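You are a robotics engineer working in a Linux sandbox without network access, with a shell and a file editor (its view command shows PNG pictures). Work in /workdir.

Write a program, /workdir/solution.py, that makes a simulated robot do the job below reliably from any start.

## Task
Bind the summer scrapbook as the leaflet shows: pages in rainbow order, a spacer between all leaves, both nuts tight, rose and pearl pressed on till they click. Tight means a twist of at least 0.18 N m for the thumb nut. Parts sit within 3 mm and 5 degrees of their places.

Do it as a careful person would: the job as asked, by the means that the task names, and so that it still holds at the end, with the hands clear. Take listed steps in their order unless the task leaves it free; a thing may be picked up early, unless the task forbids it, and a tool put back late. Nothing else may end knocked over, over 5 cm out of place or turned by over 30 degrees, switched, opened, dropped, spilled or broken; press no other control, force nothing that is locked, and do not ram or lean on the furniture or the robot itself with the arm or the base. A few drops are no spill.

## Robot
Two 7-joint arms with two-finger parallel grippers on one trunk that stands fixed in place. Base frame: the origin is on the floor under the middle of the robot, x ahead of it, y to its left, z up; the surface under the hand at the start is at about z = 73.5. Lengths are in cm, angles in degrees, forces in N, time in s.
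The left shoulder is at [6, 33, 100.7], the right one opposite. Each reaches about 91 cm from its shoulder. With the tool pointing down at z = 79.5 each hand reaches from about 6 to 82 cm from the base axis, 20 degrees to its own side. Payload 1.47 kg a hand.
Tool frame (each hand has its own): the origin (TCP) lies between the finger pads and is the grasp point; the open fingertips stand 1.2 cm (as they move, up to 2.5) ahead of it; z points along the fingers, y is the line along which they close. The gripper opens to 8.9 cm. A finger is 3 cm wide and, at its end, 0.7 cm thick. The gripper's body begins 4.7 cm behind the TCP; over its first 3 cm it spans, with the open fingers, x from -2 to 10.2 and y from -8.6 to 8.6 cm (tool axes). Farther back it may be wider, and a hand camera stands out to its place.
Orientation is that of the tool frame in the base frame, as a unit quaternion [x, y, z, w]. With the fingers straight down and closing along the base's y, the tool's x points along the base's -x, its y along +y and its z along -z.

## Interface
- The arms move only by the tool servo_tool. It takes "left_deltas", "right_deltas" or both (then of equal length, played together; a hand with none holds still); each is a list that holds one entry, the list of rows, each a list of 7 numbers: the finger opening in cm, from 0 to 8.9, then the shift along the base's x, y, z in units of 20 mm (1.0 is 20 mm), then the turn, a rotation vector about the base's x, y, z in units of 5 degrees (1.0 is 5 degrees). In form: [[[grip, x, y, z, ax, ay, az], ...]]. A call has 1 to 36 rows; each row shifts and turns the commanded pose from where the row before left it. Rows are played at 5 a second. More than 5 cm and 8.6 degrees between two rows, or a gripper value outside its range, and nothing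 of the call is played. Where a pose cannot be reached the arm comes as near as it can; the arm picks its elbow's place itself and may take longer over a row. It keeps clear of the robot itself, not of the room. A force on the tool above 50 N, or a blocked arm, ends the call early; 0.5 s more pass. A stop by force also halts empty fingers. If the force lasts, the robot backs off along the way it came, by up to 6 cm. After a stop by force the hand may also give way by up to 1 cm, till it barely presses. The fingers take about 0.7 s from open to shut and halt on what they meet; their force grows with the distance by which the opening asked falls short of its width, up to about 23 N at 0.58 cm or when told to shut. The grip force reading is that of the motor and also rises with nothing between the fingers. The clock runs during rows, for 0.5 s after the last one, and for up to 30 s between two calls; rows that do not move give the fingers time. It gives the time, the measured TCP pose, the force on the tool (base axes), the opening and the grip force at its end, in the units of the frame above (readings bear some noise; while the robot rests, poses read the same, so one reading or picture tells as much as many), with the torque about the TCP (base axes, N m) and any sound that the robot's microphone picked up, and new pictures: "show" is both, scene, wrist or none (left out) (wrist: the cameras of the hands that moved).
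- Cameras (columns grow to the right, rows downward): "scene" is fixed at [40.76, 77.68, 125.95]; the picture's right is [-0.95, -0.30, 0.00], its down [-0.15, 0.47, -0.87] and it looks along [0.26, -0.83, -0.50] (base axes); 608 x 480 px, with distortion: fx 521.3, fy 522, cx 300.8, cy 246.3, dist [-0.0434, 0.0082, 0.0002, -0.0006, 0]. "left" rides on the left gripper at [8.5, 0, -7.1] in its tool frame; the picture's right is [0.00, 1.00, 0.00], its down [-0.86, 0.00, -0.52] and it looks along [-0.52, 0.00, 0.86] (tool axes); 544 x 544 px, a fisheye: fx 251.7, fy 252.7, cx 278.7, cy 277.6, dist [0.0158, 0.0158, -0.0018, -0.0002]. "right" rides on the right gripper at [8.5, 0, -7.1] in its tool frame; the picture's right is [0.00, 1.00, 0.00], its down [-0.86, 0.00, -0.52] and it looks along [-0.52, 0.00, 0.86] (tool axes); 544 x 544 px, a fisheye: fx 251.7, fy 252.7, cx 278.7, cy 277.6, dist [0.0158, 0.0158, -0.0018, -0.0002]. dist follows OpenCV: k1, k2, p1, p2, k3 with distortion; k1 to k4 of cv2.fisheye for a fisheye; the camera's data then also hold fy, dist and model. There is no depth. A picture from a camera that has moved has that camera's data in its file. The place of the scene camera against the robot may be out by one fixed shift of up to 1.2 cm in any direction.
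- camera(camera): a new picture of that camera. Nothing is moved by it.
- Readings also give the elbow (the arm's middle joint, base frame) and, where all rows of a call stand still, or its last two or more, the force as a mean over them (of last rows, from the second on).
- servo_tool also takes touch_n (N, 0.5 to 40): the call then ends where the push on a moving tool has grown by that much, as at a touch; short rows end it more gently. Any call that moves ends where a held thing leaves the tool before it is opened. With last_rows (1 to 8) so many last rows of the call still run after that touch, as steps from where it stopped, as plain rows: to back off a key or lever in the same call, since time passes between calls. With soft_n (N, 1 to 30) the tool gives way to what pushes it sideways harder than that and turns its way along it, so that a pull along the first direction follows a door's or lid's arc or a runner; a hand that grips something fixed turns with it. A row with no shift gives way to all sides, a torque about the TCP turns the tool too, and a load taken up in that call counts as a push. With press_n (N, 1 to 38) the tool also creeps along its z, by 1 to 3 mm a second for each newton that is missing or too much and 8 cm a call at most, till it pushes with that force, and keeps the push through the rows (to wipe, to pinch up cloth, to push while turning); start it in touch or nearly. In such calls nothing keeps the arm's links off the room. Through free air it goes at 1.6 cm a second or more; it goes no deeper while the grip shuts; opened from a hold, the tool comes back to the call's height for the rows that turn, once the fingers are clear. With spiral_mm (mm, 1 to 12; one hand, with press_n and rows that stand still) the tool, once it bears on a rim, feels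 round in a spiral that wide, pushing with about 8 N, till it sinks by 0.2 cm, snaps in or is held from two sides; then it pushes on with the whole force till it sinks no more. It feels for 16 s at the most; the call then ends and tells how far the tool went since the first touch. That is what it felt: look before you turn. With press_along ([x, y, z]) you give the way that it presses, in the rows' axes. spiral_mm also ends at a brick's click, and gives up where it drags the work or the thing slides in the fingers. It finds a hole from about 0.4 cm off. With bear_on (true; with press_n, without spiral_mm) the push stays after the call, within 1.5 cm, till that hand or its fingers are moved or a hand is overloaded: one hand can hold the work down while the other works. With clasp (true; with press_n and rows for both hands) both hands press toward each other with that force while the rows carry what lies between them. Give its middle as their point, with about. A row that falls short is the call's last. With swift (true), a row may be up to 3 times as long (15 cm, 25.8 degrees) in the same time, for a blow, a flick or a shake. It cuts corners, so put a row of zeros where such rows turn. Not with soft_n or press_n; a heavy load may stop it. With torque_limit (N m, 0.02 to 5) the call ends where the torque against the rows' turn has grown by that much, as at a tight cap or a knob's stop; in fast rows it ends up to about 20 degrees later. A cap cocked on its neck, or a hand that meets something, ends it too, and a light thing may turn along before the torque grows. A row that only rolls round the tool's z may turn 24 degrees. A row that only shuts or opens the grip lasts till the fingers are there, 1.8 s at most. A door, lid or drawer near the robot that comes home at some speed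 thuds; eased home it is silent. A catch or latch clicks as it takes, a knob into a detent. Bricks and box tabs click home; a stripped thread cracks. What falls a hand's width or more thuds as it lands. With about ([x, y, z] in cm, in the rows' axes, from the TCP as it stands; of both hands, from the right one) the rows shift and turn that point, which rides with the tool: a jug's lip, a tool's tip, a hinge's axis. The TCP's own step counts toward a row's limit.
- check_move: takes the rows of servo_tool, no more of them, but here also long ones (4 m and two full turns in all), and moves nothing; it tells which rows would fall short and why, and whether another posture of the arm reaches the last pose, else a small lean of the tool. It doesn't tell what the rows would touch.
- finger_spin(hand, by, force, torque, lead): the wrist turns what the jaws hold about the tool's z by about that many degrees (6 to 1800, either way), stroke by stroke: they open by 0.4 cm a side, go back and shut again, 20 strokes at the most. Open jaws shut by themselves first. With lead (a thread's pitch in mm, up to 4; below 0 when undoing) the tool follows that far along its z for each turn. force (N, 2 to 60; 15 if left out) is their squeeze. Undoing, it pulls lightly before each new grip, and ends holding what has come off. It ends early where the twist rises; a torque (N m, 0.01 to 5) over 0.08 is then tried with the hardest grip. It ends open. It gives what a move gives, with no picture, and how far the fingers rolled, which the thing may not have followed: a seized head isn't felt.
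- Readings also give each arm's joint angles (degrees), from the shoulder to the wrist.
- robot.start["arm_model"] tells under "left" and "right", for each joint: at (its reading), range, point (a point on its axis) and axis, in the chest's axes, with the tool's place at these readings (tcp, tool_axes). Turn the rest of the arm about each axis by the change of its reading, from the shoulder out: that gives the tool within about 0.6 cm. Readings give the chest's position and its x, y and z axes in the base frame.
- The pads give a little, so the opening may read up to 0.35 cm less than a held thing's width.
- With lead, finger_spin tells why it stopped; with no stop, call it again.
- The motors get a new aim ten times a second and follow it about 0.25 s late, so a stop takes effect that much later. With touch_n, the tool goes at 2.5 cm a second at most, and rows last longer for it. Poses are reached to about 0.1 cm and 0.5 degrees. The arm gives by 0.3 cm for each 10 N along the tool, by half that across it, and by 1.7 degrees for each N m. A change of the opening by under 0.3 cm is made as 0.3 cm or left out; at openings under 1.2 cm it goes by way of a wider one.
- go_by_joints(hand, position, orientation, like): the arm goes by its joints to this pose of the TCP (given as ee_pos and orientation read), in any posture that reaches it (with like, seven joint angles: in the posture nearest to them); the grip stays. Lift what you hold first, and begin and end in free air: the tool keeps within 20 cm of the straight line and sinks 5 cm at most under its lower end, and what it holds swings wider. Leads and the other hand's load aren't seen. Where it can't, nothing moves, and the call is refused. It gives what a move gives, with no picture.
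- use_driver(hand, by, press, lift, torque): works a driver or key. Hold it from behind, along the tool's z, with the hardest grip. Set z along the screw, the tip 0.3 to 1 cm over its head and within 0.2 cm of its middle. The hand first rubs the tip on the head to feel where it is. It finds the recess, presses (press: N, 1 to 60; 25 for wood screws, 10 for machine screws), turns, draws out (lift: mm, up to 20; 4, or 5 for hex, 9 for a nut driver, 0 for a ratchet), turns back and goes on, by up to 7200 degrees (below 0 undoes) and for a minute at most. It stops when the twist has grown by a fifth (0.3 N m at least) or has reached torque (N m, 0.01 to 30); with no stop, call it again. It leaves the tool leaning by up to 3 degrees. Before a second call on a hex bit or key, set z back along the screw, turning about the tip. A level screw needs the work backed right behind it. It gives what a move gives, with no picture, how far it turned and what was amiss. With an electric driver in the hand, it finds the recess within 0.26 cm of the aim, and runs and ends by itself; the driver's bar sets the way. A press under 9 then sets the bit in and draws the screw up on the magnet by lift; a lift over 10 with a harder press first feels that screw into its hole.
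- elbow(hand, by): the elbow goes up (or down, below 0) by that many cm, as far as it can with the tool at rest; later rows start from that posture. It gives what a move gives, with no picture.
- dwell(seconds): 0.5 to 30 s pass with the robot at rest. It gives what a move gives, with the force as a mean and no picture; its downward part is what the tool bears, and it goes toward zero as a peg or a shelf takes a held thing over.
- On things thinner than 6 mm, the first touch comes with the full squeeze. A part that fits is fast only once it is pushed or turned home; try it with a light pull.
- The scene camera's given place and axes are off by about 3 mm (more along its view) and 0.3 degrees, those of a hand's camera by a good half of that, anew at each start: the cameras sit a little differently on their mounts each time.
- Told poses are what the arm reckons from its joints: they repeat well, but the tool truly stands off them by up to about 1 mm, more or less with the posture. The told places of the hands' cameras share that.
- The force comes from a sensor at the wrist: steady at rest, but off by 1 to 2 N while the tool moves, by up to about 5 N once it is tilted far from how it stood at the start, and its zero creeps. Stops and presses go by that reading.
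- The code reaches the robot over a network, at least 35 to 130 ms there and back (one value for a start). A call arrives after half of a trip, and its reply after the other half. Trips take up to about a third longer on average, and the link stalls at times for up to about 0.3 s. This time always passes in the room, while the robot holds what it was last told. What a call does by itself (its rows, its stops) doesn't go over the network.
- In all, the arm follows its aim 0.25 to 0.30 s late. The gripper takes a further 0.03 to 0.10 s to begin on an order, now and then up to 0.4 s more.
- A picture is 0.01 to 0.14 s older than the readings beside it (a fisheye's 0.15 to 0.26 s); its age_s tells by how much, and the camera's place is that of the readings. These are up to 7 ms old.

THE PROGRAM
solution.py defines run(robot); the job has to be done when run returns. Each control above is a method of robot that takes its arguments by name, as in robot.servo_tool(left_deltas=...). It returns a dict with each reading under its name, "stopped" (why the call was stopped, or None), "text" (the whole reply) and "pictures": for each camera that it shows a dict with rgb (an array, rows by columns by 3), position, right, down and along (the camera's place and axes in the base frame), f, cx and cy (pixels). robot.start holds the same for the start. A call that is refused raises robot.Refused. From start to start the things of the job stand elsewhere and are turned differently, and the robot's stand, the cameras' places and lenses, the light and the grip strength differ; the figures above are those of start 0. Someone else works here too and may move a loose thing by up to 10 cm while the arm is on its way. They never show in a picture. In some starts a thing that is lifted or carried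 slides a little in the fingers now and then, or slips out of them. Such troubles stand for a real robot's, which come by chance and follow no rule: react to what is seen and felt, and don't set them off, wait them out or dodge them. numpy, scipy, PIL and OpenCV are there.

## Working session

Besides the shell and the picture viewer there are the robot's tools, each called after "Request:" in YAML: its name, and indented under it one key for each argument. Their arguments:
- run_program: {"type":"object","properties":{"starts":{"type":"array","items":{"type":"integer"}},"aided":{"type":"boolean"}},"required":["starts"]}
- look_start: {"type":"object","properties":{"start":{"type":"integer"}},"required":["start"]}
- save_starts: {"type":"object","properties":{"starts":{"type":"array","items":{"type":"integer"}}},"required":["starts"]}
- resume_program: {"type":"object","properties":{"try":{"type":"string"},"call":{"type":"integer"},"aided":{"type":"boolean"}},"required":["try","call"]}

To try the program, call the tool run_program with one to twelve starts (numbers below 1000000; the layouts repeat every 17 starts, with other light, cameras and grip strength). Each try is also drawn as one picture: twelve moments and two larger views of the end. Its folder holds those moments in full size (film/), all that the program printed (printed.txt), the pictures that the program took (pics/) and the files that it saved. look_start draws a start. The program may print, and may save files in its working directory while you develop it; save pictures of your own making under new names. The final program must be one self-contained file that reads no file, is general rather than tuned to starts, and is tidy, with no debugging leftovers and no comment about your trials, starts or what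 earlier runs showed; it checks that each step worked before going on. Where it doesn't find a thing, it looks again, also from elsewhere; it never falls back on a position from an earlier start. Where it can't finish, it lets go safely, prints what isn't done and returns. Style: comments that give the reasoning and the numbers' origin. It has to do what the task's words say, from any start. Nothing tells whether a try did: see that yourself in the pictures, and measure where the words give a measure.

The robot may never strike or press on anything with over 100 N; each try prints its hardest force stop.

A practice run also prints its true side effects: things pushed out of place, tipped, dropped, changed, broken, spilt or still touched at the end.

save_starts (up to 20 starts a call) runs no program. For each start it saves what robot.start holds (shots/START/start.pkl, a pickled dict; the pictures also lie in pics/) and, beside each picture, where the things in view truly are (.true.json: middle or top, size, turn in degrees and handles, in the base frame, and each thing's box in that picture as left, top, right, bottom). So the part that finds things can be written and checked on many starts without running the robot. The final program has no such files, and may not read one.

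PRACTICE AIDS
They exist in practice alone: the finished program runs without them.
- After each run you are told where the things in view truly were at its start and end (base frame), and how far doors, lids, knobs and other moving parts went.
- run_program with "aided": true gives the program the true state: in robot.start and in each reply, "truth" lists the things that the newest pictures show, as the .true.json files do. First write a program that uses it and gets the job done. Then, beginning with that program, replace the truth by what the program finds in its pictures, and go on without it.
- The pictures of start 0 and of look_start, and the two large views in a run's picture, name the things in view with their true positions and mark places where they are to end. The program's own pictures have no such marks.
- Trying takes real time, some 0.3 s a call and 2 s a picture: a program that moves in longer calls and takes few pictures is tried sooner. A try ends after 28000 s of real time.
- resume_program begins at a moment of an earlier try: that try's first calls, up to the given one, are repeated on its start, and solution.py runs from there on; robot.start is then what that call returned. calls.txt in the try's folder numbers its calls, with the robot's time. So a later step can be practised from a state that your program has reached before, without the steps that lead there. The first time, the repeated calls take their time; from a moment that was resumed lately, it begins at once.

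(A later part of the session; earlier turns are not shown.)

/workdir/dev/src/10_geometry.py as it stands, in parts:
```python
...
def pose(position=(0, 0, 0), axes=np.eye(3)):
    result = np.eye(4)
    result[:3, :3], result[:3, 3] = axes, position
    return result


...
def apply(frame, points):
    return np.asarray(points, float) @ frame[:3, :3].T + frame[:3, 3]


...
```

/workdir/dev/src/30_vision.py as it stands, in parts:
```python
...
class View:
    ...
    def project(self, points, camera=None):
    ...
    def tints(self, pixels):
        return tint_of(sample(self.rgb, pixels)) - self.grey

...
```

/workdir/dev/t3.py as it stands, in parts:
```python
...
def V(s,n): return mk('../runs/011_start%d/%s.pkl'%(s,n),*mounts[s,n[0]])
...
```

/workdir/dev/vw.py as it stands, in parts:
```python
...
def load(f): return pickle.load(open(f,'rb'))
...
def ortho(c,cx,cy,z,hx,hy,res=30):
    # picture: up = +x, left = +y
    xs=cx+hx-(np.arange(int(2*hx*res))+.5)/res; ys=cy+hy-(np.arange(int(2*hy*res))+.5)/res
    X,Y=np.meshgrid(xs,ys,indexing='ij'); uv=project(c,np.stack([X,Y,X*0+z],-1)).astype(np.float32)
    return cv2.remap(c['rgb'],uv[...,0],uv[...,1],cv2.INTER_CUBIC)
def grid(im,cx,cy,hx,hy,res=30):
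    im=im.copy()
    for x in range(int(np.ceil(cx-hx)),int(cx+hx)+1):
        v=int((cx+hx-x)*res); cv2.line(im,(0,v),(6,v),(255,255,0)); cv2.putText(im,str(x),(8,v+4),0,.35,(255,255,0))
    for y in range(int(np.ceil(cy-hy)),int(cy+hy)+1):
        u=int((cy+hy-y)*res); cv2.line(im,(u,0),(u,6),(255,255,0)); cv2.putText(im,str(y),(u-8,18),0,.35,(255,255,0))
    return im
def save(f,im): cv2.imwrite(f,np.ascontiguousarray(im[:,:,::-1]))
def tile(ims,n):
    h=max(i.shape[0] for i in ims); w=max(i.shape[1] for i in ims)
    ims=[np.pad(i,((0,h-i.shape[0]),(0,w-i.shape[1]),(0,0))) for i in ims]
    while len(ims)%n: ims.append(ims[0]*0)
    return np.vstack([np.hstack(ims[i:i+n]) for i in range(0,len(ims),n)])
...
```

```bash
cd /workdir && cat dev/src/30_vision.py
```

```text
# ---------------------------------------------------------------------------
# Seeing: a template search finds a part, a fit of its edges gives its pose.
# ---------------------------------------------------------------------------

def finger_reach(gap):
    """How far the fingertips stand ahead of the TCP: they swing on 5.5 cm links."""
    return np.sqrt(5.5 ** 2 - ((gap - 1.75) / 2) ** 2) - 3.0


def tint_of(rgb):
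    level = np.log(rgb + 4.0)
    return np.stack([level[..., 0] - level[..., 1], level[..., 2] - level[..., 1], level.mean(-1)], -1)


def sample(image, pixels):
    """The image at pixel positions given as an array of shape (rows, columns, 2)."""
    pixels = pixels.astype(np.float32)
    return cv2.remap(image, pixels[..., 0], pixels[..., 1], cv2.INTER_LINEAR)


class View:
    """A picture of a hand camera. `mount` corrects the camera's told place."""

    def __init__(self, picture, tool, gap, mount, grey=None):
        self.lens = picture
        axes = np.array([picture["right"], picture["down"], picture["along"]], float).T
        self.told = pose(picture["position"], Rotation.from_matrix(axes).as_matrix())
        self.camera, self.tool = self.told @ mount, tool
        self.rgb = cv2.GaussianBlur(np.asarray(picture["rgb"], np.float32), (0, 0), 0.6)
        self.clear = self._clear_pixels(gap)
        self.grey = self._mat_tint(grey)

    def _clear_pixels(self, gap):
        """1 where the picture shows neither the lens's rim nor the gripper."""
        clear = np.zeros(self.rgb.shape[:2], np.uint8)
        cv2.circle(clear, (int(self.lens["cx"]), int(self.lens["cy"])), int(1.1 * self.lens["f"]), 1, -1)
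        tip, half = finger_reach(gap), gap / 2
        boxes = [((-2, 2.1), (-9, 9), (-5.2, -4.6))]
        for side in (-1, 1):
            boxes += [((-1.6, 1.6), (side * (half - 0.1), side * (half + 1.0)), (tip - 2, tip + 0.1)),
                      ((-1.6, 1.6), (side * (half - 0.1), side * (half + 1.7)), (tip - 4, tip - 1.4)),
                      ((-1.9, 1.9), (side * (half - 0.1), side * (half + 4.5)), (-5, tip - 3.8))]
        for box in boxes:
            pixels = self.project(apply(self.tool, box_points(*box, 2.0)))
            cv2.fillConvexPoly(clear, cv2.convexHull(pixels.astype(np.int32)), 0)
        return clear.astype(np.float32)

    def _mat_tint(self, grey):
        """The mat's tint. A camera keeps its colour cast, but its exposure changes."""
        tints = tint_of(self.rgb[::3, ::3][self.clear[::3, ::3] > 0])
        if grey is None:
            grey = np.zeros(2)
            for width in (0.14, 0.08, 0.05, 0.04):
                grey = np.median(tints[np.linalg.norm(tints[:, :2] - grey, axis=1) < width, :2], 0)
        near = np.linalg.norm(tints[:, :2] - grey, axis=1) < 0.04
        # With no mat in sight, the wood stands in for it; it is about a third lighter.
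        return np.append(grey, np.median(tints[near, 2]) if near.mean() > 0.08 else np.median(tints[:, 2]) - 0.3)

    def from_tool(self):
        """The same picture with the tool's frame as the world, to measure a held thing."""
        view = copy.copy(self)
        view.camera, view.tool = inverse(self.tool) @ self.camera, np.eye(4)
        return view

    def project(self, points, camera=None):
        x, y, z = np.moveaxis(apply(inverse(self.camera if camera is None else camera), points), -1, 0)
        off_axis = np.hypot(x, y) + 1e-9
        angle = np.minimum(np.arctan2(off_axis, z), 1.7)
        k, square = self.lens["dist"], angle ** 2
        scale = angle * (1 + square * (k[0] + square * (k[1] + square * (k[2] + square * k[3])))) / off_axis
        return np.stack([self.lens["cx"] + self.lens["f"] * x * scale,
                         self.lens["cy"] + self.lens["fy"] * y * scale], -1)

    def tints(self, pixels):
        return tint_of(sample(self.rgb, pixels)) - self.grey

    def shows(self, pixels):
        return sample(self.clear, pixels) > 0.99


class Edges:
    """Where a shape's edges lie in a view, each sought up to `reach` cm from where `frame` puts it."""

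    STEP = 0.5  # pixels between the samples across an edge

    def __init__(self, view, shape, frame, reach):
        eye = apply(inverse(frame), view.camera[:3, 3])
        span = max(2.5, reach * view.lens["f"] / norm(eye - shape.middle))
        found = [self._seek(view, frame, span, *outline) for outline in shape.outlines(eye) if len(outline[0])]
        self.view = view
        self.points, self.pixels, self.normals, self.weights, self.seen = (np.concatenate(f) for f in zip(*found))

    def _seek(self, view, frame, span, points, tangents, outward, wall, paint):
        pixels = view.project(apply(frame, points))
        along = unit(view.project(apply(frame, points + 0.02 * tangents)) - pixels)
        normals = np.stack([along[:, 1], -along[:, 0]], 1)
        normals *= np.sign(np.sum(normals * (view.project(apply(frame, points + 0.02 * outward)) - pixels), 1))[:, None]
        count = int(span / self.STEP) + 4
        offsets = np.arange(-count, count + 1) * self.STEP
        lines = pixels[:, None] + offsets[None, :, None] * normals[:, None]
        colour = sum(sample(view.rgb, lines + k * along[:, None]) for k in (-1, 0, 1)) / 3
        like = likeness(tint_of(colour) - view.grey, paint)
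        slope = np.linalg.norm(colour[:, 4:] - colour[:, :-4], axis=2) / np.exp(view.grey[2])
        before, here, after = slope[:, 1:-3], slope[:, 2:-2], slope[:, 3:-1]
        inside, outside = like[:, :-8], like[:, 8:]
        offsets = offsets[4:-4]
        # The true edge is a peak of the slope with the part's paint on its inner side only.
        merit = (np.sqrt(here) * (0.15 + inside) * np.where(inside > outside, 1, 0.3)
                 * np.exp(-0.7 * (offsets / span) ** 2) * ((here >= before) & (here > after) & (here > 0.06)))
        rows, best = np.arange(len(points)), merit.argmax(1)
        a, b, c = before[rows, best], here[rows, best], after[rows, best]
        place = offsets[best] + self.STEP * np.clip(0.5 * (a - c) / np.minimum(a - 2 * b + c, -1e-9), -1, 1)
        # A wall that shows beside an edge blurs into it, so such an edge counts for less.
        blur = abs(np.sum((view.project(apply(frame, points - wall[:, None] * UP)) - pixels) * normals, 1))
        seen = view.shows(lines[:, [count - 4, count + 4]]).all(1)
        pixels = pixels + place[:, None] * normals
        usable = seen & (merit[rows, best] > 0) & view.shows(pixels[:, None])[:, 0]
        return points, pixels, normals, usable * np.minimum(1, b / 0.2) / (1 + np.minimum(blur, 2.5)), seen

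    def misses(self, frame, camera=None):
        """By how many pixels each found edge lies outside the shape's."""
        return np.sum((self.pixels - self.view.project(apply(frame, self.points), camera)) * self.normals, 1)


def solve(misses, weights, start, spreads, width):
    """Robust Gauss-Newton. Misses far over `width` pixels are outliers; `spreads` is how far
    each unknown is expected to lie from zero."""
    x = np.array(start, float)
    for _ in range(3):
        miss = misses(x)
        slopes = np.stack([(misses(x + step) - miss) / 1e-3 for step in 1e-3 * np.eye(len(x))], 1)
        trust = weights ** 2 / (1 + (miss / width) ** 2) ** 2
        x -= np.linalg.solve(slopes.T @ (slopes * trust[:, None]) + np.diag(spreads ** -2.0),
                             slopes.T @ (trust * miss) + x / spreads ** 2)
    return x


class Sighting:
    """A shape's pose fitted to its edges in some views, starting from `frame`. `spreads` says how
    far it may shift (x, y, z) and turn (about x, y, z); `reach` how far off the guess may be."""

    def __init__(self, shape, frame, views, spreads, reach=0.6):
        centre = pose(shape.middle)

        def moved(x):
            return nudged(frame @ centre, x) @ inverse(centre)

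        # The seventh unknown is how many pixels blur and glare have grown the shape all round.
        x, spreads = np.zeros(7), np.append(spreads, 0.15)
        for share, width in ((1, 8), (0.7, 4), (0.4, 2), (0.2, 1.2), (0.1, 1)):
            edges = [Edges(view, shape, moved(x), share * reach) for view in views]
            weights = np.concatenate([e.weights for e in edges])

            def misses(x):
                return np.concatenate([e.misses(moved(x)) for e in edges]) - x[6]

            x = solve(misses, weights, x, spreads, width)
        seen = np.concatenate([e.seen for e in edges])
        self.shape, self.frame = shape, moved(x)
        self.middle = apply(self.frame, shape.middle)
        self.in_view = seen.mean()
        self.support = np.sum((weights > 0) & (abs(misses(x)) < 1.3)) / max(seen.sum(), 1)


def paint_share(shape, frame, view):
    """How much of the shape's face has its paint, were it at `frame`."""
    pixels = view.project(apply(frame, shape.face))[:, None]
    shown = view.shows(pixels)
    return float(likeness(view.tints(pixels), shape.paint)[shown].mean()) if shown.any() else 0.0


class TopView:
    """A view laid flat on the level plane at height z; rows run along x, columns along y."""

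    def __init__(self, view, centre, half, z, cell=0.2):
        self.cell, self.z, self.corner = cell, z, np.asarray(centre[:2]) - half
        steps = np.arange(int(2 * half / cell) + 1) * cell
        x, y = np.meshgrid(self.corner[0] + steps, self.corner[1] + steps, indexing="ij")
        self.points = np.stack([x, y, np.full_like(x, z)], -1)
        pixels = view.project(self.points)
        self.rgb, self.shown = sample(view.rgb, pixels), view.shows(pixels)
        self.tints = tint_of(self.rgb) - view.grey
        self.rgb = self.rgb / np.float32(np.exp(view.grey[2]))

    def edge_field(self):
        """Each edge's direction as a doubled angle, so that light to dark equals dark to light."""
        gx, gy = (cv2.Sobel(self.rgb, cv2.CV_32F, *order) / 8 for order in ((0, 1), (1, 0)))
        field = np.stack([(gx * gx - gy * gy).sum(2), (2 * gx * gy).sum(2)], -1)
        field /= (gx * gx + gy * gy).sum(2)[..., None] + 0.1 ** 2
        inner = cv2.erode(self.shown.astype(np.uint8), np.ones((3, 3), np.uint8))
        return cv2.GaussianBlur(field * inner[..., None], (0, 0), 0.8)


def likely_poses(shape, view, centre, half, z, count):
    """Level poses, with the middle at height z near `centre`, whose paint and outline suit the view."""
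    top = TopView(view, centre, half + shape.radius + 0.4, z)
    like = (likeness(top.tints, shape.paint) * top.shown).astype(np.float32)
    if (like > 0.4).sum() < len(shape.face):
        return []
    layers = [like, *np.moveaxis(top.edge_field(), -1, 0).copy()]
    rims = list(shape.outlines(shape.middle + 100 * UP))
    rim, outward = (np.vstack([r[i] for r in rims]) for i in (0, 2))
    around = rims[0][0] + 0.5 * rims[0][2]
    size = int(shape.radius / top.cell) + 4

    def stamp(points, values, axes):
        cells = np.rint((points - shape.middle) @ axes.T / top.cell).astype(int) + size
        kernel = np.zeros((2 * size + 1,) * 2, np.float32)
        np.add.at(kernel, (cells[:, 0], cells[:, 1]), values / len(points))
        return kernel

    scores = []
    for yaw in shape.yaws:
        axes = turn(UP * yaw)
        nx, ny, _ = (outward @ axes.T).T
        kernels = (stamp(shape.face, 1.0, axes) - stamp(around, 0.6, axes),
                   stamp(rim, nx * nx - ny * ny, axes), stamp(rim, 2 * nx * ny, axes))
        paint, *lines = (cv2.filter2D(layer, -1, kernel, borderType=cv2.BORDER_CONSTANT)
                         for layer, kernel in zip(layers, kernels))
        scores.append(np.maximum(paint, 0) * (0.15 + np.maximum(sum(lines), 0)))
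    score, which = np.max(scores, 0), np.argmax(scores, 0)
    score[(abs(top.points[..., :2] - centre[:2]) > half).any(-1)] = 0
    poses = []
    while len(poses) < count and score.max() > 0.05:
        cell = np.unravel_index(score.argmax(), score.shape)
        frame = pose(top.points[cell], turn(UP * shape.yaws[which[cell]])) @ pose(-shape.middle)
        poses.append(frame)
        x, y, _ = np.moveaxis(apply(inverse(frame), top.points), -1, 0)
        score[(abs(x) < shape.xs[1] + 0.4) & (y > shape.ys[0] - 0.4) & (y < shape.ys[1] + 0.4)] = 0
    return poses


def camera_mount(sightings, views):
    """The correction of a camera's told place under which all views agree on where the parts lie."""
    x = np.zeros(7 + 6 * len(sightings))
    # The mount is said to be off by about 2 mm and 0.2 degrees.
    spreads = np.array([0.2] * 6 + [0.15] + [2, 2, 2, 5, 5, 5] * len(sightings))

    def frames(x):
        return [nudged(s.frame, step) for s, step in zip(sightings, x[7:].reshape(-1, 6))]

    for reach, width in ((0.6, 8), (0.4, 4), (0.25, 2), (0.1, 1), (0.1, 1)):
        for view in views:
            view.camera = view.told @ nudged(np.eye(4), x)
        edges = [[Edges(view, s.shape, frame, reach) for view in views] for s, frame in zip(sightings, frames(x))]

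        def misses(x):
            mount = nudged(np.eye(4), x)
            return np.concatenate([e.misses(frame, e.view.told @ mount)
                                   for row, frame in zip(edges, frames(x)) for e in row]) - x[6]

        x = solve(misses, np.concatenate([e.weights for row in edges for e in row]), x, spreads, width)
    return nudged(np.eye(4), x)
```

```bash
cd /workdir && cat dev/base.py dev/vw.py dev/t1.py dev/t2.py dev/t3.py dev/t4.py; nproc; free -g
```

```text
import numpy as np, pickle, time
from scipy.spatial.transform import Rotation as Rot
DOWN = Rot.from_quat([0,1,0,0])
LOG=open('log.txt','w',buffering=1)
def ori(yaw=0,pitch=0,roll=0):
    return Rot.from_euler('z',yaw,degrees=True)*Rot.from_euler('y',pitch,degrees=True)*Rot.from_euler('x',roll,degrees=True)*DOWN
def tip(g): return 2.5-5.5+np.sqrt(5.5**2-((g-1.75)/2)**2)
class H:
    def __init__(s,robot,side,st):
        s.r=robot; s.side=side; s.st=st; s.g=min(8.9,st['r'][side+'_finger_gap'])
        if s.g>8.7: s.g=8.9
        s.sync()
    def sync(s): s.cp=s.p; s.cR=s.R
    @property
    def p(s): return np.array(s.st['r'][s.side+'_ee_pos'])
    @property
    def R(s): return Rot.from_quat(s.st['r'][s.side+'_orientation'])
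    @property
    def F(s): return np.array(s.st['r'][s.side+'_wrist_force'])
    @property
    def gap(s): return s.st['r'][s.side+'_finger_gap']
    def rows(s,rows,**k):
        r=s.r.servo_tool(**{s.side+'_deltas':[[list(map(float,x)) for x in rows]]},**k); s.st['r']=r
        for x in rows:
            s.cp=s.cp+2*np.array(x[1:4]); s.cR=Rot.from_rotvec(5*np.array(x[4:7],float),degrees=True)*s.cR
        if r['stopped'] or 'press_n' in k or np.linalg.norm(s.cp-s.p)>.5: s.sync()
        return r
    def go(s,p=None,R=None,g=None,step=4.,still=0,**k):
        if g is not None: s.g=g
        d=np.zeros(3) if p is None else np.array(p,float)-s.cp
        w=np.zeros(3) if R is None else (R*s.cR.inv()).as_rotvec(degrees=True)
        n=int(max(1,np.ceil(np.linalg.norm(d)/step),np.ceil(np.linalg.norm(w)/8)))
        n=min(n,36-still)
        return s.rows([[s.g,*(d/n/2),*(w/n/5)]]*n+[[s.g,0,0,0,0,0,0]]*still,**k)
    def z(s,z,**k): return s.go([s.cp[0],s.cp[1],z],**k)
    def grip(s,g,**k):
        s.g=g; return s.rows([[g,0,0,0,0,0,0]]*2,**k)
    def say(s,tag=''):
        r=s.st['r']
        ex={k:v for k,v in r.items() if not k.startswith(("left","right","chest","stopped")) and k not in('text','t','stopped','pictures','truth','arm_model')}
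        print(tag,s.side[0],r['t'],s.p,np.round((s.R*DOWN.inv()).as_rotvec(degrees=True),1),'F',s.F,'T',r[s.side+'_wrist_torque'],'gap',s.gap,r[s.side+'_grip_force'],(r['stopped'] or '')[:50],ex or '',file=LOG)
    def pic(s,name):
        r=s.r.camera(camera=s.side)
        d=dict(r['pictures'][s.side]); d['p']=s.p; d['q']=s.R.as_quat(); d['gap']=s.gap; d['side']=s.side; d['truth']=r.get('truth')
        pickle.dump(d,open(name+'.pkl','wb')); return r
def hands(robot):
    st={'r':robot.start}
    return H(robot,'left',st),H(robot,'right',st)
import pickle, cv2, numpy as np
def load(f): return pickle.load(open(f,'rb'))
def project(c,P):
    P=np.asarray(P,float); d=P-np.asarray(c['position'])
    x=d@np.asarray(c['right']); y=d@np.asarray(c['down']); z=d@np.asarray(c['along'])
    k=c['dist']
    if c['model']=='fisheye':
        r=np.hypot(x,y)+1e-9; t=np.arctan2(r,z); t2=t*t
        s=t*(1+t2*(k[0]+t2*(k[1]+t2*(k[2]+t2*k[3]))))/r
        return np.stack([c['cx']+c['f']*x*s,c['cy']+c['fy']*y*s],-1)
    x=x/z;y=y/z;r2=x*x+y*y; s=1+k[0]*r2+k[1]*r2*r2
    return np.stack([c['cx']+c['f']*(x*s+2*k[2]*x*y+k[3]*(r2+2*x*x)),c['cy']+c['fy']*(y*s+k[2]*(r2+2*y*y)+2*k[3]*x*y)],-1)
def ortho(c,cx,cy,z,hx,hy,res=30):
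    # picture: up = +x, left = +y
    xs=cx+hx-(np.arange(int(2*hx*res))+.5)/res; ys=cy+hy-(np.arange(int(2*hy*res))+.5)/res
    X,Y=np.meshgrid(xs,ys,indexing='ij'); uv=project(c,np.stack([X,Y,X*0+z],-1)).astype(np.float32)
    return cv2.remap(c['rgb'],uv[...,0],uv[...,1],cv2.INTER_CUBIC)
def grid(im,cx,cy,hx,hy,res=30):
    im=im.copy()
    for x in range(int(np.ceil(cx-hx)),int(cx+hx)+1):
        v=int((cx+hx-x)*res); cv2.line(im,(0,v),(6,v),(255,255,0)); cv2.putText(im,str(x),(8,v+4),0,.35,(255,255,0))
    for y in range(int(np.ceil(cy-hy)),int(cy+hy)+1):
        u=int((cy+hy-y)*res); cv2.line(im,(u,0),(u,6),(255,255,0)); cv2.putText(im,str(y),(u-8,18),0,.35,(255,255,0))
    return im
def save(f,im): cv2.imwrite(f,np.ascontiguousarray(im[:,:,::-1]))
def tile(ims,n):
    h=max(i.shape[0] for i in ims); w=max(i.shape[1] for i in ims)
    ims=[np.pad(i,((0,h-i.shape[0]),(0,w-i.shape[1]),(0,0))) for i in ims]
    while len(ims)%n: ims.append(ims[0]*0)
    return np.vstack([np.hstack(ims[i:i+n]) for i in range(0,len(ims),n)])
def side(c,P,hw,z0,z1,res=60):
    # view on a vertical plane through P that faces the camera
    P=np.array([P[0],P[1],0.]); d=P-c['position']; d[2]=0; d/=np.linalg.norm(d); e=np.array([d[1],-d[0],0])
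    s=(np.arange(int(2*hw*res))+.5)/res-hw; z=z1-(np.arange(int((z1-z0)*res))+.5)/res
    Q=P+s[None,:,None]*e+z[:,None,None]*np.array([0,0,1.]); uv=project(c,Q).astype(np.float32)
    im=cv2.remap(c['rgb'],uv[...,0],uv[...,1],cv2.INTER_CUBIC)
    for k in range(int(np.ceil(z0)),int(z1)+1):
        v=int((z1-k)*res); cv2.line(im,(0,v),(6,v),(255,255,0)); cv2.putText(im,str(k),(8,v+4),0,.35,(255,255,0))
    return im
def bright(im,g=1.5): return np.clip(im*float(g),0,255).astype(np.uint8)
import glob,time,sys
for f in sorted(glob.glob('/workdir/dev/src/[123]*.py')): exec(open(f).read())
import vw
np.set_printoptions(precision=3,suppress=True,linewidth=170)
OY={0:-5,14:-10,11:-15,3:-10,6:-20}
def mk(f,mount=np.eye(4),grey=None):
    c=vw.load(f); return View(c,pose(c['p'],Rotation.from_quat(c['q']).as_matrix()),c['gap'],mount,grey)
def draw(view,items,scale=3,half=None):
    im=cv2.resize(np.asarray(view.lens['rgb']),None,fx=scale,fy=scale,interpolation=cv2.INTER_CUBIC).copy()
    allp=[]
    for shape,frame in items:
        e=Edges(view,shape,frame,0.05); m=e.misses(frame); P=view.project(apply(frame,e.points)); allp.append(P)
        for p,mm,w,sn in zip(P,m,e.weights,e.seen):
            col=(0,0,255) if not sn else (0,255,0) if w>0 and abs(mm)<1.3 else (255,0,0)
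            cv2.circle(im,tuple(np.rint((p+.5)*scale-.5).astype(int)),1 if scale>2 else 0,col,-1)
    if half:
        c=np.clip(np.vstack(allp).mean(0),half,544-half).astype(int); im=im[(c[1]-half)*scale:(c[1]+half)*scale,(c[0]-half)*scale:(c[0]+half)*scale]
    return im
if __name__=='__main__':
  for s in (0,6):
    d='../runs/011_start%d/'%s
    for n in ('L_s0','R_s0'):
        v=mk(d+n+'.pkl'); print(s,n,v.grey)
        for sh in PAGES+[BACK,FRONT,SPACER,BAR,NUT,ROSE,PEARL]:
            t=time.time(); ps=likely_poses(sh,v,v.camera[:3,3]-[4,0,0],28,75.5,6 if sh is SPACER else 3); t1=time.time()-t
            for p in ps:
                t=time.time();g=Sighting(sh,p,[v],[1,1,.5,3,3,5])
                if g.support>.55: print('  ',sh.name,g.middle,'yaw %.1f tilt %.1f sup %.2f vis %.2f paint %.2f  t %.2f %.2f'%(yaw_of(g.frame),tilt_of(g.frame),g.support,g.in_view,paint_share(sh,g.frame,v),t1,time.time()-t))
exec(open('t1.py').read().split("if __name__")[0])
import pickle,collections
from scipy.optimize import least_squares
def nominal(s):
    oy=OY[s]; P={p.paint:p for p in PAGES}
    n=dict(red=(P['red'],53.5,39.5,75.5),yel=(P['yellow'],53.5,23.5,75.5),vio=(P['violet'],66.3,23.5,75.5),blu=(P['blue'],53,7,75.5),ora=(P['orange'],53.5,-9.5,75.5),gre=(P['green'],53.5,-25.5,75.5),
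      spL=(SPACER,67.5,35.5,75.8),spR=(SPACER,67.5,-32.5,75.8),bar=(BAR,67.5,-25.3,75.6),back=(BACK,66.3,7,74.8),cov=(FRONT,66.3,-9.5,75.6))
    return {k:(v[0],pose([v[1],v[2]+oy,v[3]])) for k,v in n.items()}
def dims(shape,frame,views):
    g=Sighting(shape,frame,views,[1,1,1,3,3,5]); frame=g.frame
    E=[Edges(v,shape,frame,0.2) for v in views]
    rim=np.concatenate([np.full(len(r[0]),i) for i,r in enumerate(shape.rims)]); N=np.vstack([r[1] for r in shape.rims])
    B={'halfw':N*((rim==0)&(abs(N[:,0])>.5))[:,None],'spine':N*((rim==0)&(N[:,1]>.5))[:,None],'fore':N*((rim==0)&(N[:,1]<-.5))[:,None],'hole':-N*((rim==1)|(rim==2))[:,None],
       'span':np.outer((rim==2)*.5-(rim==1)*.5,[1,0,0])}
    if shape.block:
        B.update({'bx-':N*((rim==3)&(N[:,0]<-.5))[:,None],'bx+':N*((rim==3)&(N[:,0]>.5))[:,None],'by-':N*((rim==3)&(N[:,1]<-.5))[:,None],'by+':N*((rim==3)&(N[:,1]>.5))[:,None],'bz':np.outer(rim==3,UP)})
    Bs=np.array(list(B.values()))
    def res(x):
        F=nudged(frame,x); dP=np.tensordot(x[6:],Bs,1)
        return np.concatenate([e.weights**2*np.sum((e.pixels-e.view.project(apply(F,e.points+dP)))*e.normals,1) for e in E])
    x=least_squares(res,np.zeros(6+len(B)),loss='cauchy',f_scale=.7).x
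    F=nudged(frame,x)
    return F,dict(zip(B,x[6:]))
if __name__=='__main__':
  mounts={}; acc=collections.defaultdict(list)
  for s in OY:
    d='../runs/011_start%d/'%s; n=nominal(s)
    for side,vs,parts in (('L',['L_s0','L_red','L_yel','L_vio','L_sp','L_c1','L_c2','L_c3'],['red','yel','vio','spL']),('R',['R_s0','R_s1','R_b0','R_b1','R_b2','R_blu','R_ora','R_gre','R_sp','R_cov','R_f0'],['blu','ora','gre','spR','bar'])):
        grey=mk(d+side+'_s0.pkl').grey[:2]; views=[mk(d+v+'.pkl',grey=grey) for v in vs]
        sg=[Sighting(*n[k],views[:2],[1,1,1,3,3,5]) for k in parts]
        m=camera_mount(sg,views); mounts[s,side]=(m,grey); print(s,side,m[:3,3],turn_vector(m[:3,:3]))
        for v in views: v.camera=v.told@m
        for k in parts+(['back']+['cov']*(s!=0) if side=='R' else []):
            F,dd=dims(*n[k],views); acc[k].append(np.r_[F[:3,3]-n[k][1][:3,3],list(dd.values())])
            keys=list(dd) if len(dd)>5 else keys
  print(keys)
  for k,v in acc.items(): print(k,np.mean(v,0),'\n    ',np.std(v,0))
  pickle.dump(mounts,open('mounts.pkl','wb'))
exec(open('t2.py').read().split("\nif __name__")[0])
mounts=pickle.load(open('mounts.pkl','rb'))
def V(s,n): return mk('../runs/011_start%d/%s.pkl'%(s,n),*mounts[s,n[0]])
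if __name__=='__main__':
  ims=[]
  for s in OY:
    n=nominal(s); vs=[V(s,'R_b%d'%i) for i in range(4)]
    b=Sighting(*n['back'],vs,[1,1,1,3,3,5]); print(s,'back',b.frame[:3,3],yaw_of(b.frame))
    for cov in (0,5.6):
      for k in ([0,1,2,3],[0],[1],[2],[3]):
        g=Sighting(Posts(cov),levelled(b.frame),[vs[i] for i in k],[.5,.5,.3 if len(k)>1 else .05,.01,.01,3],.3); 
        if s in(0,6): print('   ',cov,k,g.frame[:3,3]-b.frame[:3,3],'%.2f %.2f'%(yaw_of(g.frame),g.support))
        if len(k)>1 and cov==0: G=g
    if s in (14,6): ims+=[draw(vs[i],[(Posts(0),G.frame)],3,80) for i in (0,1,3)]
  vw.save('../tmp/a.png',vw.tile(ims,3))
exec(open('t3.py').read().split("\nif __name__")[0])
rows=[]
def row(sh,f,vs):
    g=Sighting(sh,f,vs,[1,1,1,.1,.1,.01]); print(sh.name,g.frame[:3,3],g.support,[np.median(v.tints(v.project(apply(g.frame,sh.face))[:,None])[:,0],0) for v in vs])
    r=[]
    for v in vs:
        dist=norm(v.camera[:3,3]-g.middle); half=int(1.9*252/dist); sc=max(1,int(140/half))
        r.append(cv2.resize(draw(v,[(sh,g.frame)],sc,half),(250,250)))
    rows.append(np.hstack(r+[r[0]*0]*(6-len(r))))
grey=mk('../runs/003_start1/r_over.pkl').grey[:2]
vs=[mk('../runs/'+n+'.pkl',grey=grey) for n in ('003_start1/r_leaf','004_start1/p0','004_start1/p4','004_start1/s2','003_start1/r_cover','003_start1/r_spacers')]
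for sh,vv in ((ROSE,[0,1,3,4,5]),(PEARL,[0,1,2,3])):
    p=likely_poses(sh,vs[0],np.array([77,-18,0]),7,75.3,1)[0]; row(sh,p,[vs[i] for i in vv])
vs=[V(14,n) for n in ('R_f0','R_f1','R_cov','R_sp','R_s0','R_b1')]
row(PEARL,likely_poses(PEARL,vs[0],np.array([76,-28,0]),3,75.3,1)[0],vs)
vs=[V(3,n) for n in ('R_f0','R_cov','R_s1','R_s0','R_b1','R_b2')]
row(ROSE,likely_poses(ROSE,vs[0],np.array([76,-20,0]),3,75.3,1)[0],vs)
vs=[V(3,n) for n in ('L_nut','L_sp','L_s0','L_s1','L_c1','L_vio')]
row(NUT,likely_poses(NUT,vs[0],np.array([76,21.5,0]),2,75.3,1)[0],vs)
vw.save('../tmp/a.png',vw.bright(np.vstack(rows),1.3))
# pegs
for s in (14,11,3,6):
    n=nominal(s); vs=[V(s,k) for k in ('R_cov','R_sp','R_f0','R_s0')]
    c=Sighting(*n['cov'],vs,[1,1,1,3,3,5]); PEG=Round('peg','brass',((.25,0),(.25,1.0)))
    print([apply(inverse(c.frame),Sighting(PEG,c.frame@pose([-2.8,y,0]),vs[:3],[1,1,.2,.1,.1,.01],.3).frame[:3,3]) for y in (-5,-9.3)])
2
               total        used        free      shared  buff/cache   available
Mem:               3           0           3           0           0           3
Swap:              0           0           0
```

View /workdir/start0/pics/000_scene.png

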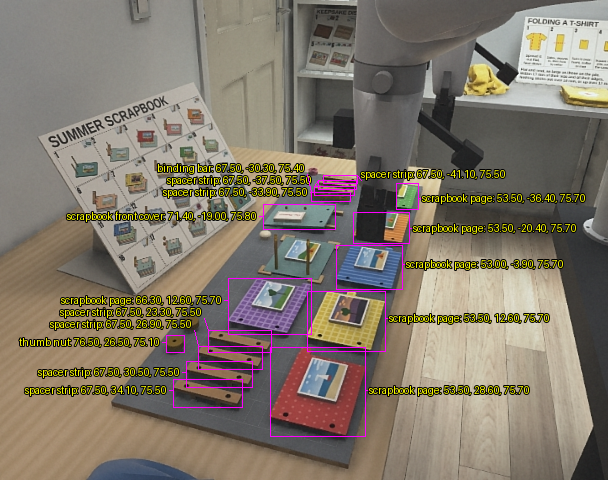

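```bash
cd /workdir/dev && sed -i 's/np.array(\[76,-20,0\]),3/np.array([76,-16,0]),4/' t4.py && python t4.py && python -c "
import vw
ims=[vw.load('../runs/011_start0/%s.pkl'%n)['rgb'] for n in ('L_s0','R_s0','L_nut','R_f0')]
vw.save('../tmp/b.png',vw.tile(ims,2))"
```

```text
rose [ 75.954 -15.834  73.968] 0.7226890756302521 [array([ 0.493,  0.094, -0.053], dtype=float32), array([ 0.457,  0.091, -0.021], dtype=float32), array([ 0.294,  0.015, -0.5  ], dtype=float32), array([ 0.344,  0.04 , -0.479], dtype=float32), array([ 0.488,  0.097, -0.064], dtype=float32)]
pearl [ 78.866 -23.505  74.162] 0.7755102040816326 [array([ 0.076, -0.155,  0.781], dtype=float32), array([ 0.075, -0.155,  0.871], dtype=float32), array([ 0.078, -0.156,  0.976], dtype=float32), array([ 0.071, -0.156,  0.681], dtype=float32)]
pearl [ 76.956 -28.14   74.204] 0.7333333333333333 [array([ 0.012, -0.07 ,  0.286], dtype=float32), array([ 0.027, -0.078,  0.519], dtype=float32), array([ 0.012,  0.054, -3.151], dtype=float32), array([ 0.019,  0.066, -3.1  ], dtype=float32), array([ 0.016, -0.073,  0.463], dtype=float32), array([ 0.02 , -0.075,  0.484], dtype=float32)]Traceback (most recent call last):
  File "/workdir/dev/t4.py", line 17, in <module>
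    row(ROSE,likely_poses(ROSE,vs[0],np.array([76,-16,0]),4,75.3,1)[0],vs)
             ~~~~~~~~~~~~~~~~~~~~~~~~~~~~~~~~~~~~~~~~~~~~~~~~~~~~~~^^^
IndexError: list index out of range
```

View /workdir/tmp/b.png

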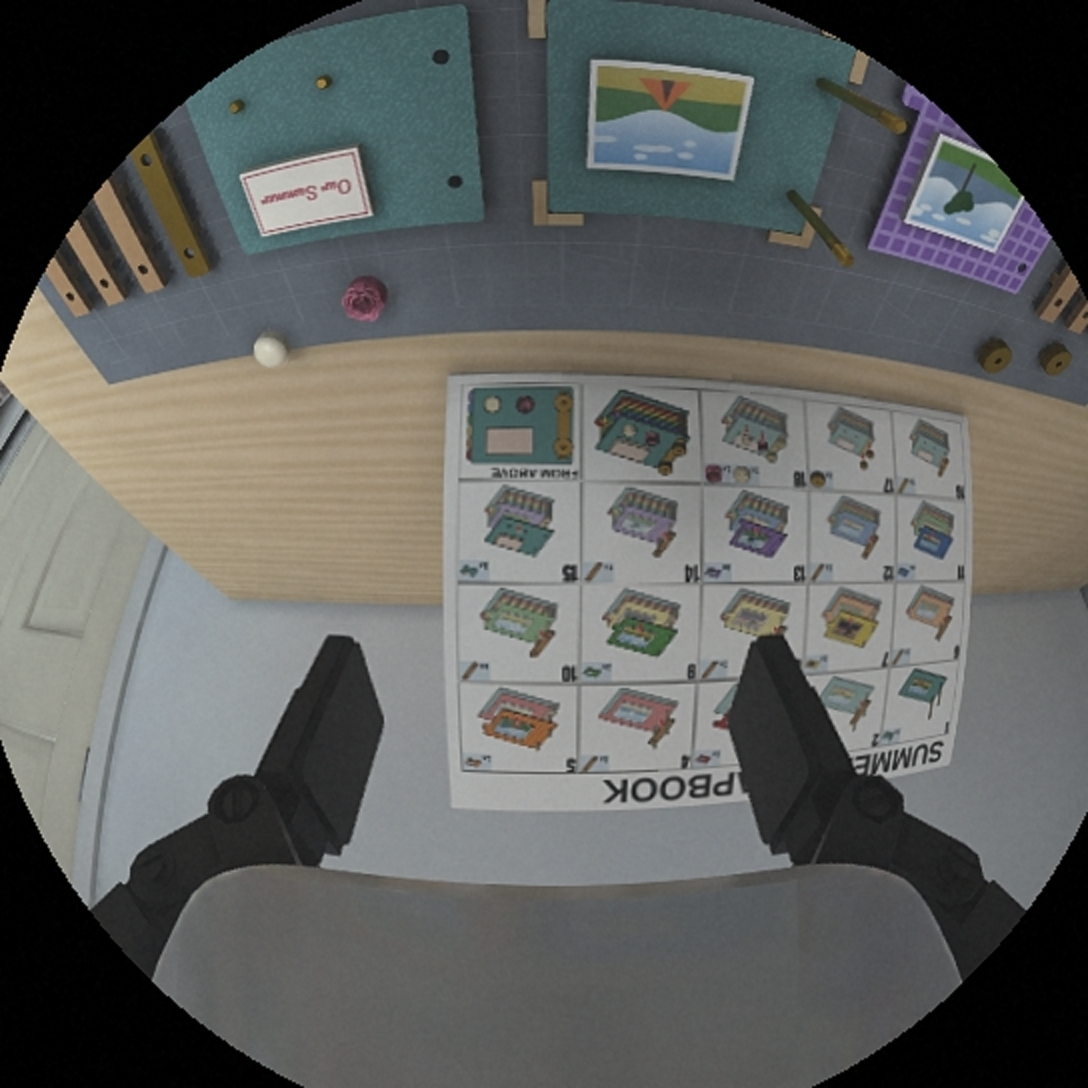

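View /workdir/tmp/a.png

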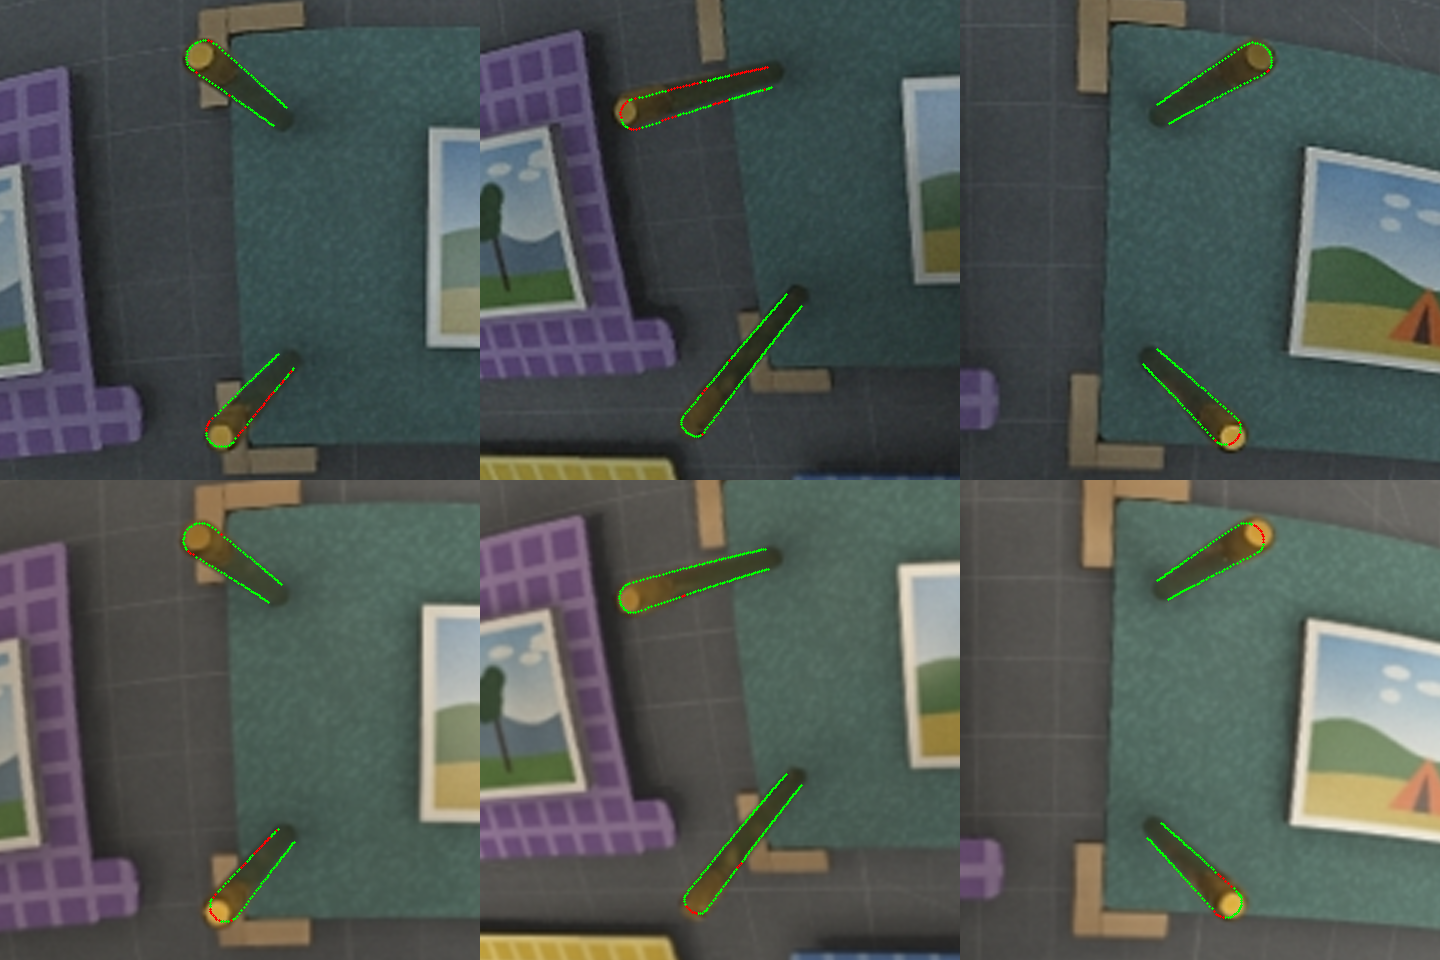

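```bash
cd /workdir/dev && cat > t5.py <<'E'
exec(open('t3.py').read().split("\nif __name__")[0])
ims=[]
for s in OY:
    v=V(s,'R_f0'); c=dict(v.lens)
    ims.append(vw.grid(vw.ortho(c,76,-22+OY[s]+5,75.5,8,20,18),76,-22+OY[s]+5,8,20,18))
    v=V(s,'L_nut'); c=dict(v.lens)
    ims.append(vw.grid(vw.ortho(c,76,25+OY[s],75.5,8,20,18),76,25+OY[s],8,20,18))
vw.save('../tmp/a.png',vw.tile(ims,2))
E
python t5.py
```

```text
(no output)
```

View /workdir/tmp/a.png

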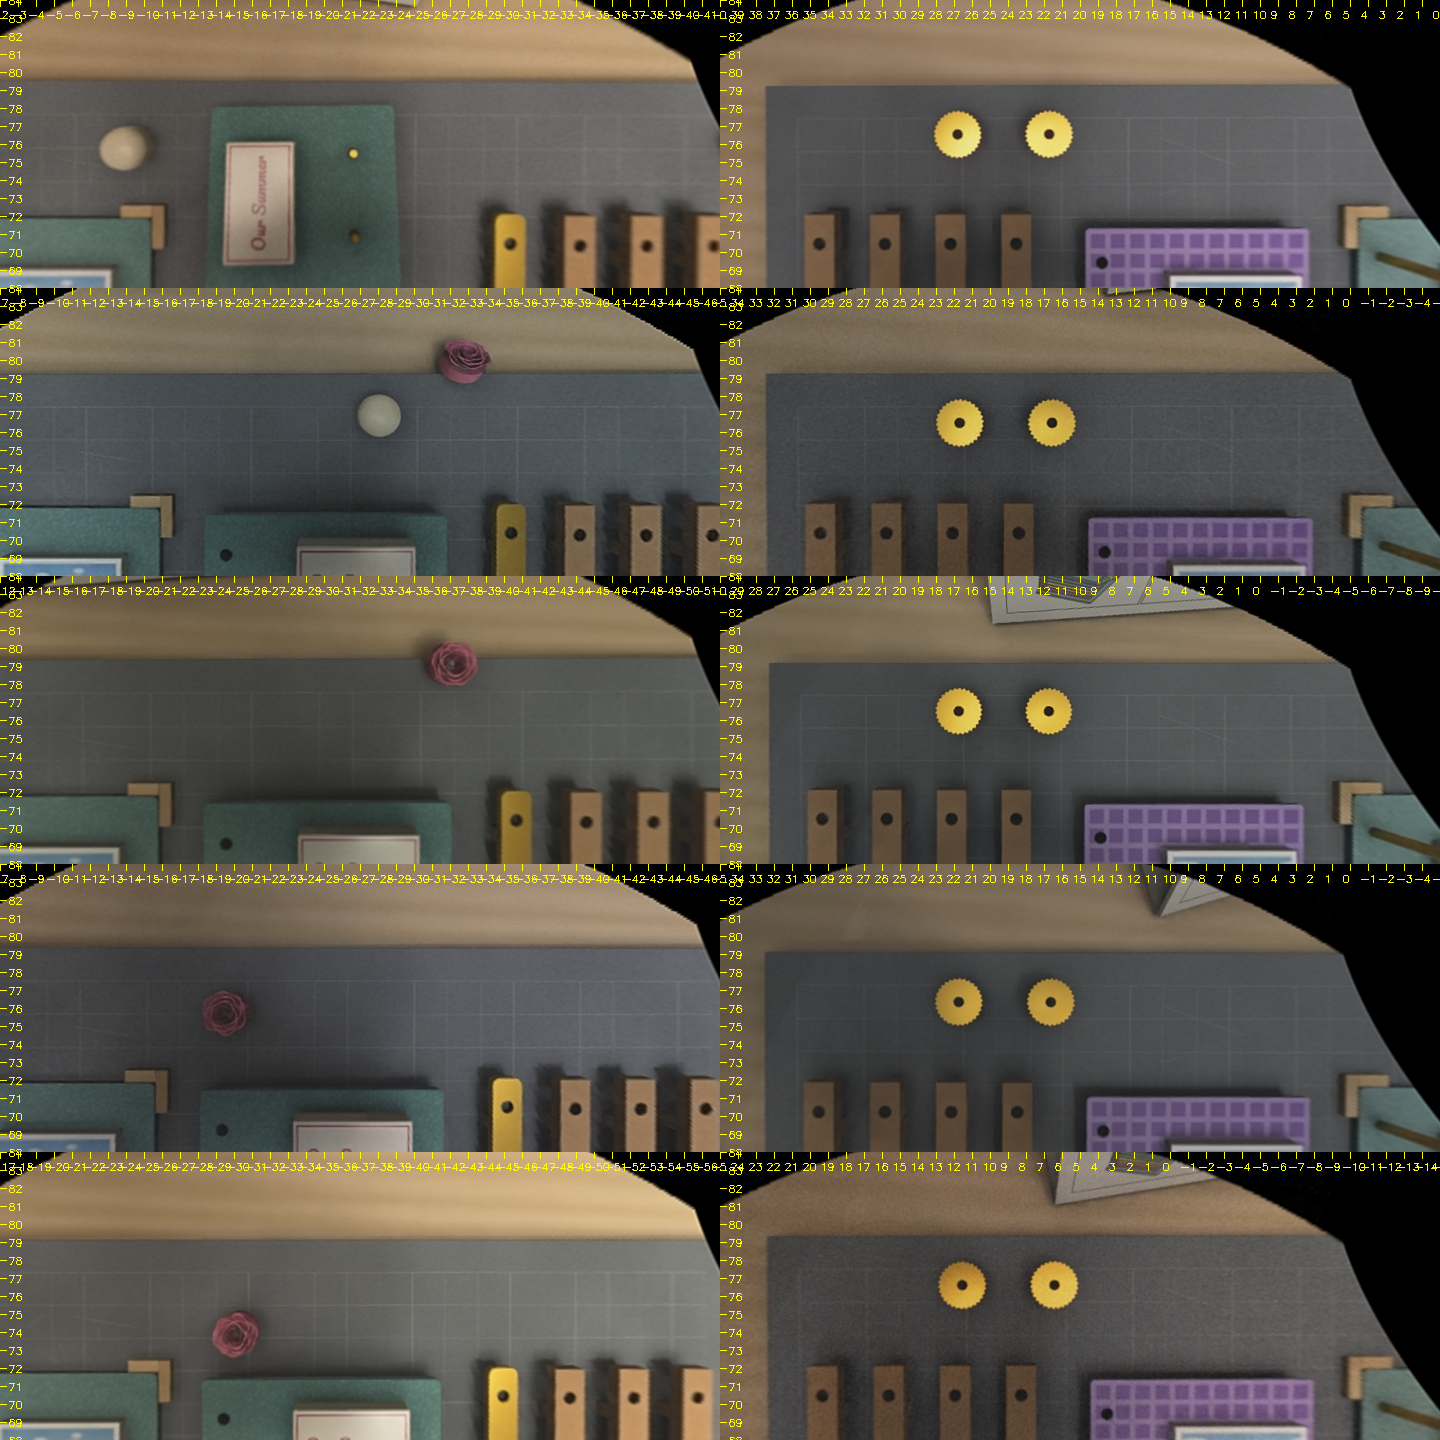

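```bash
cd /workdir/dev && cat > t5.py <<'E'
exec(open('t3.py').read().split("\nif __name__")[0])
for s,p in ((3,(75.7,-19.4)),(6,(73.9,-30.1)),(11,(79.2,-37.1)),(14,(80,-32.7))):
  for n in ('R_f0','R_s0'):
    v=V(s,n); t=v.tints(v.project(apply(pose([*p,74.4]),ROSE.face))[:,None])[:,0]; print(s,n,v.grey,np.percentile(t,[20,50,80],axis=0).T.ravel())
ims=[]
for s in (0,3,6,11):
    v=V(s,'R_s0'); c=dict(v.lens)
    ims.append(vw.grid(vw.ortho(c,70,-18+OY[s],75,24,34,10),70,-18+OY[s],24,34,10))
vw.save('../tmp/a.png',vw.tile(ims,2))
E
python t5.py
```

```text
3 R_f0 [ 0.064 -0.066  4.516] [ 0.248  0.344  0.37   0.134  0.163  0.178 -0.579 -0.434 -0.38 ]
3 R_s0 [ 0.064 -0.066  4.509] [ 0.326  0.389  0.411  0.159  0.185  0.193 -0.344 -0.127  0.001]
6 R_f0 [ 0.009 -0.047  4.55 ] [ 0.391  0.504  0.537  0.064  0.094  0.108 -0.33  -0.199 -0.057]
6 R_s0 [ 0.009 -0.047  4.65 ] [ 0.398  0.507  0.527  0.076  0.099  0.11  -0.307 -0.109  0.097]
11 R_f0 [-0.014 -0.048  4.299] [ 0.424  0.488  0.528  0.065  0.107  0.118 -0.109  0.128  0.276]
11 R_s0 [-0.014 -0.048  4.318] [ 0.396  0.481  0.503  0.048  0.083  0.099 -0.231 -0.134 -0.023]
14 R_f0 [-0.012 -0.054  4.623] [ 0.388  0.436  0.453  0.172  0.189  0.204 -0.588 -0.347 -0.115]
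14 R_s0 [-0.012 -0.054  4.538] [ 0.142  0.32   0.414 -0.065  0.148  0.197 -0.253 -0.074  0.117]
```

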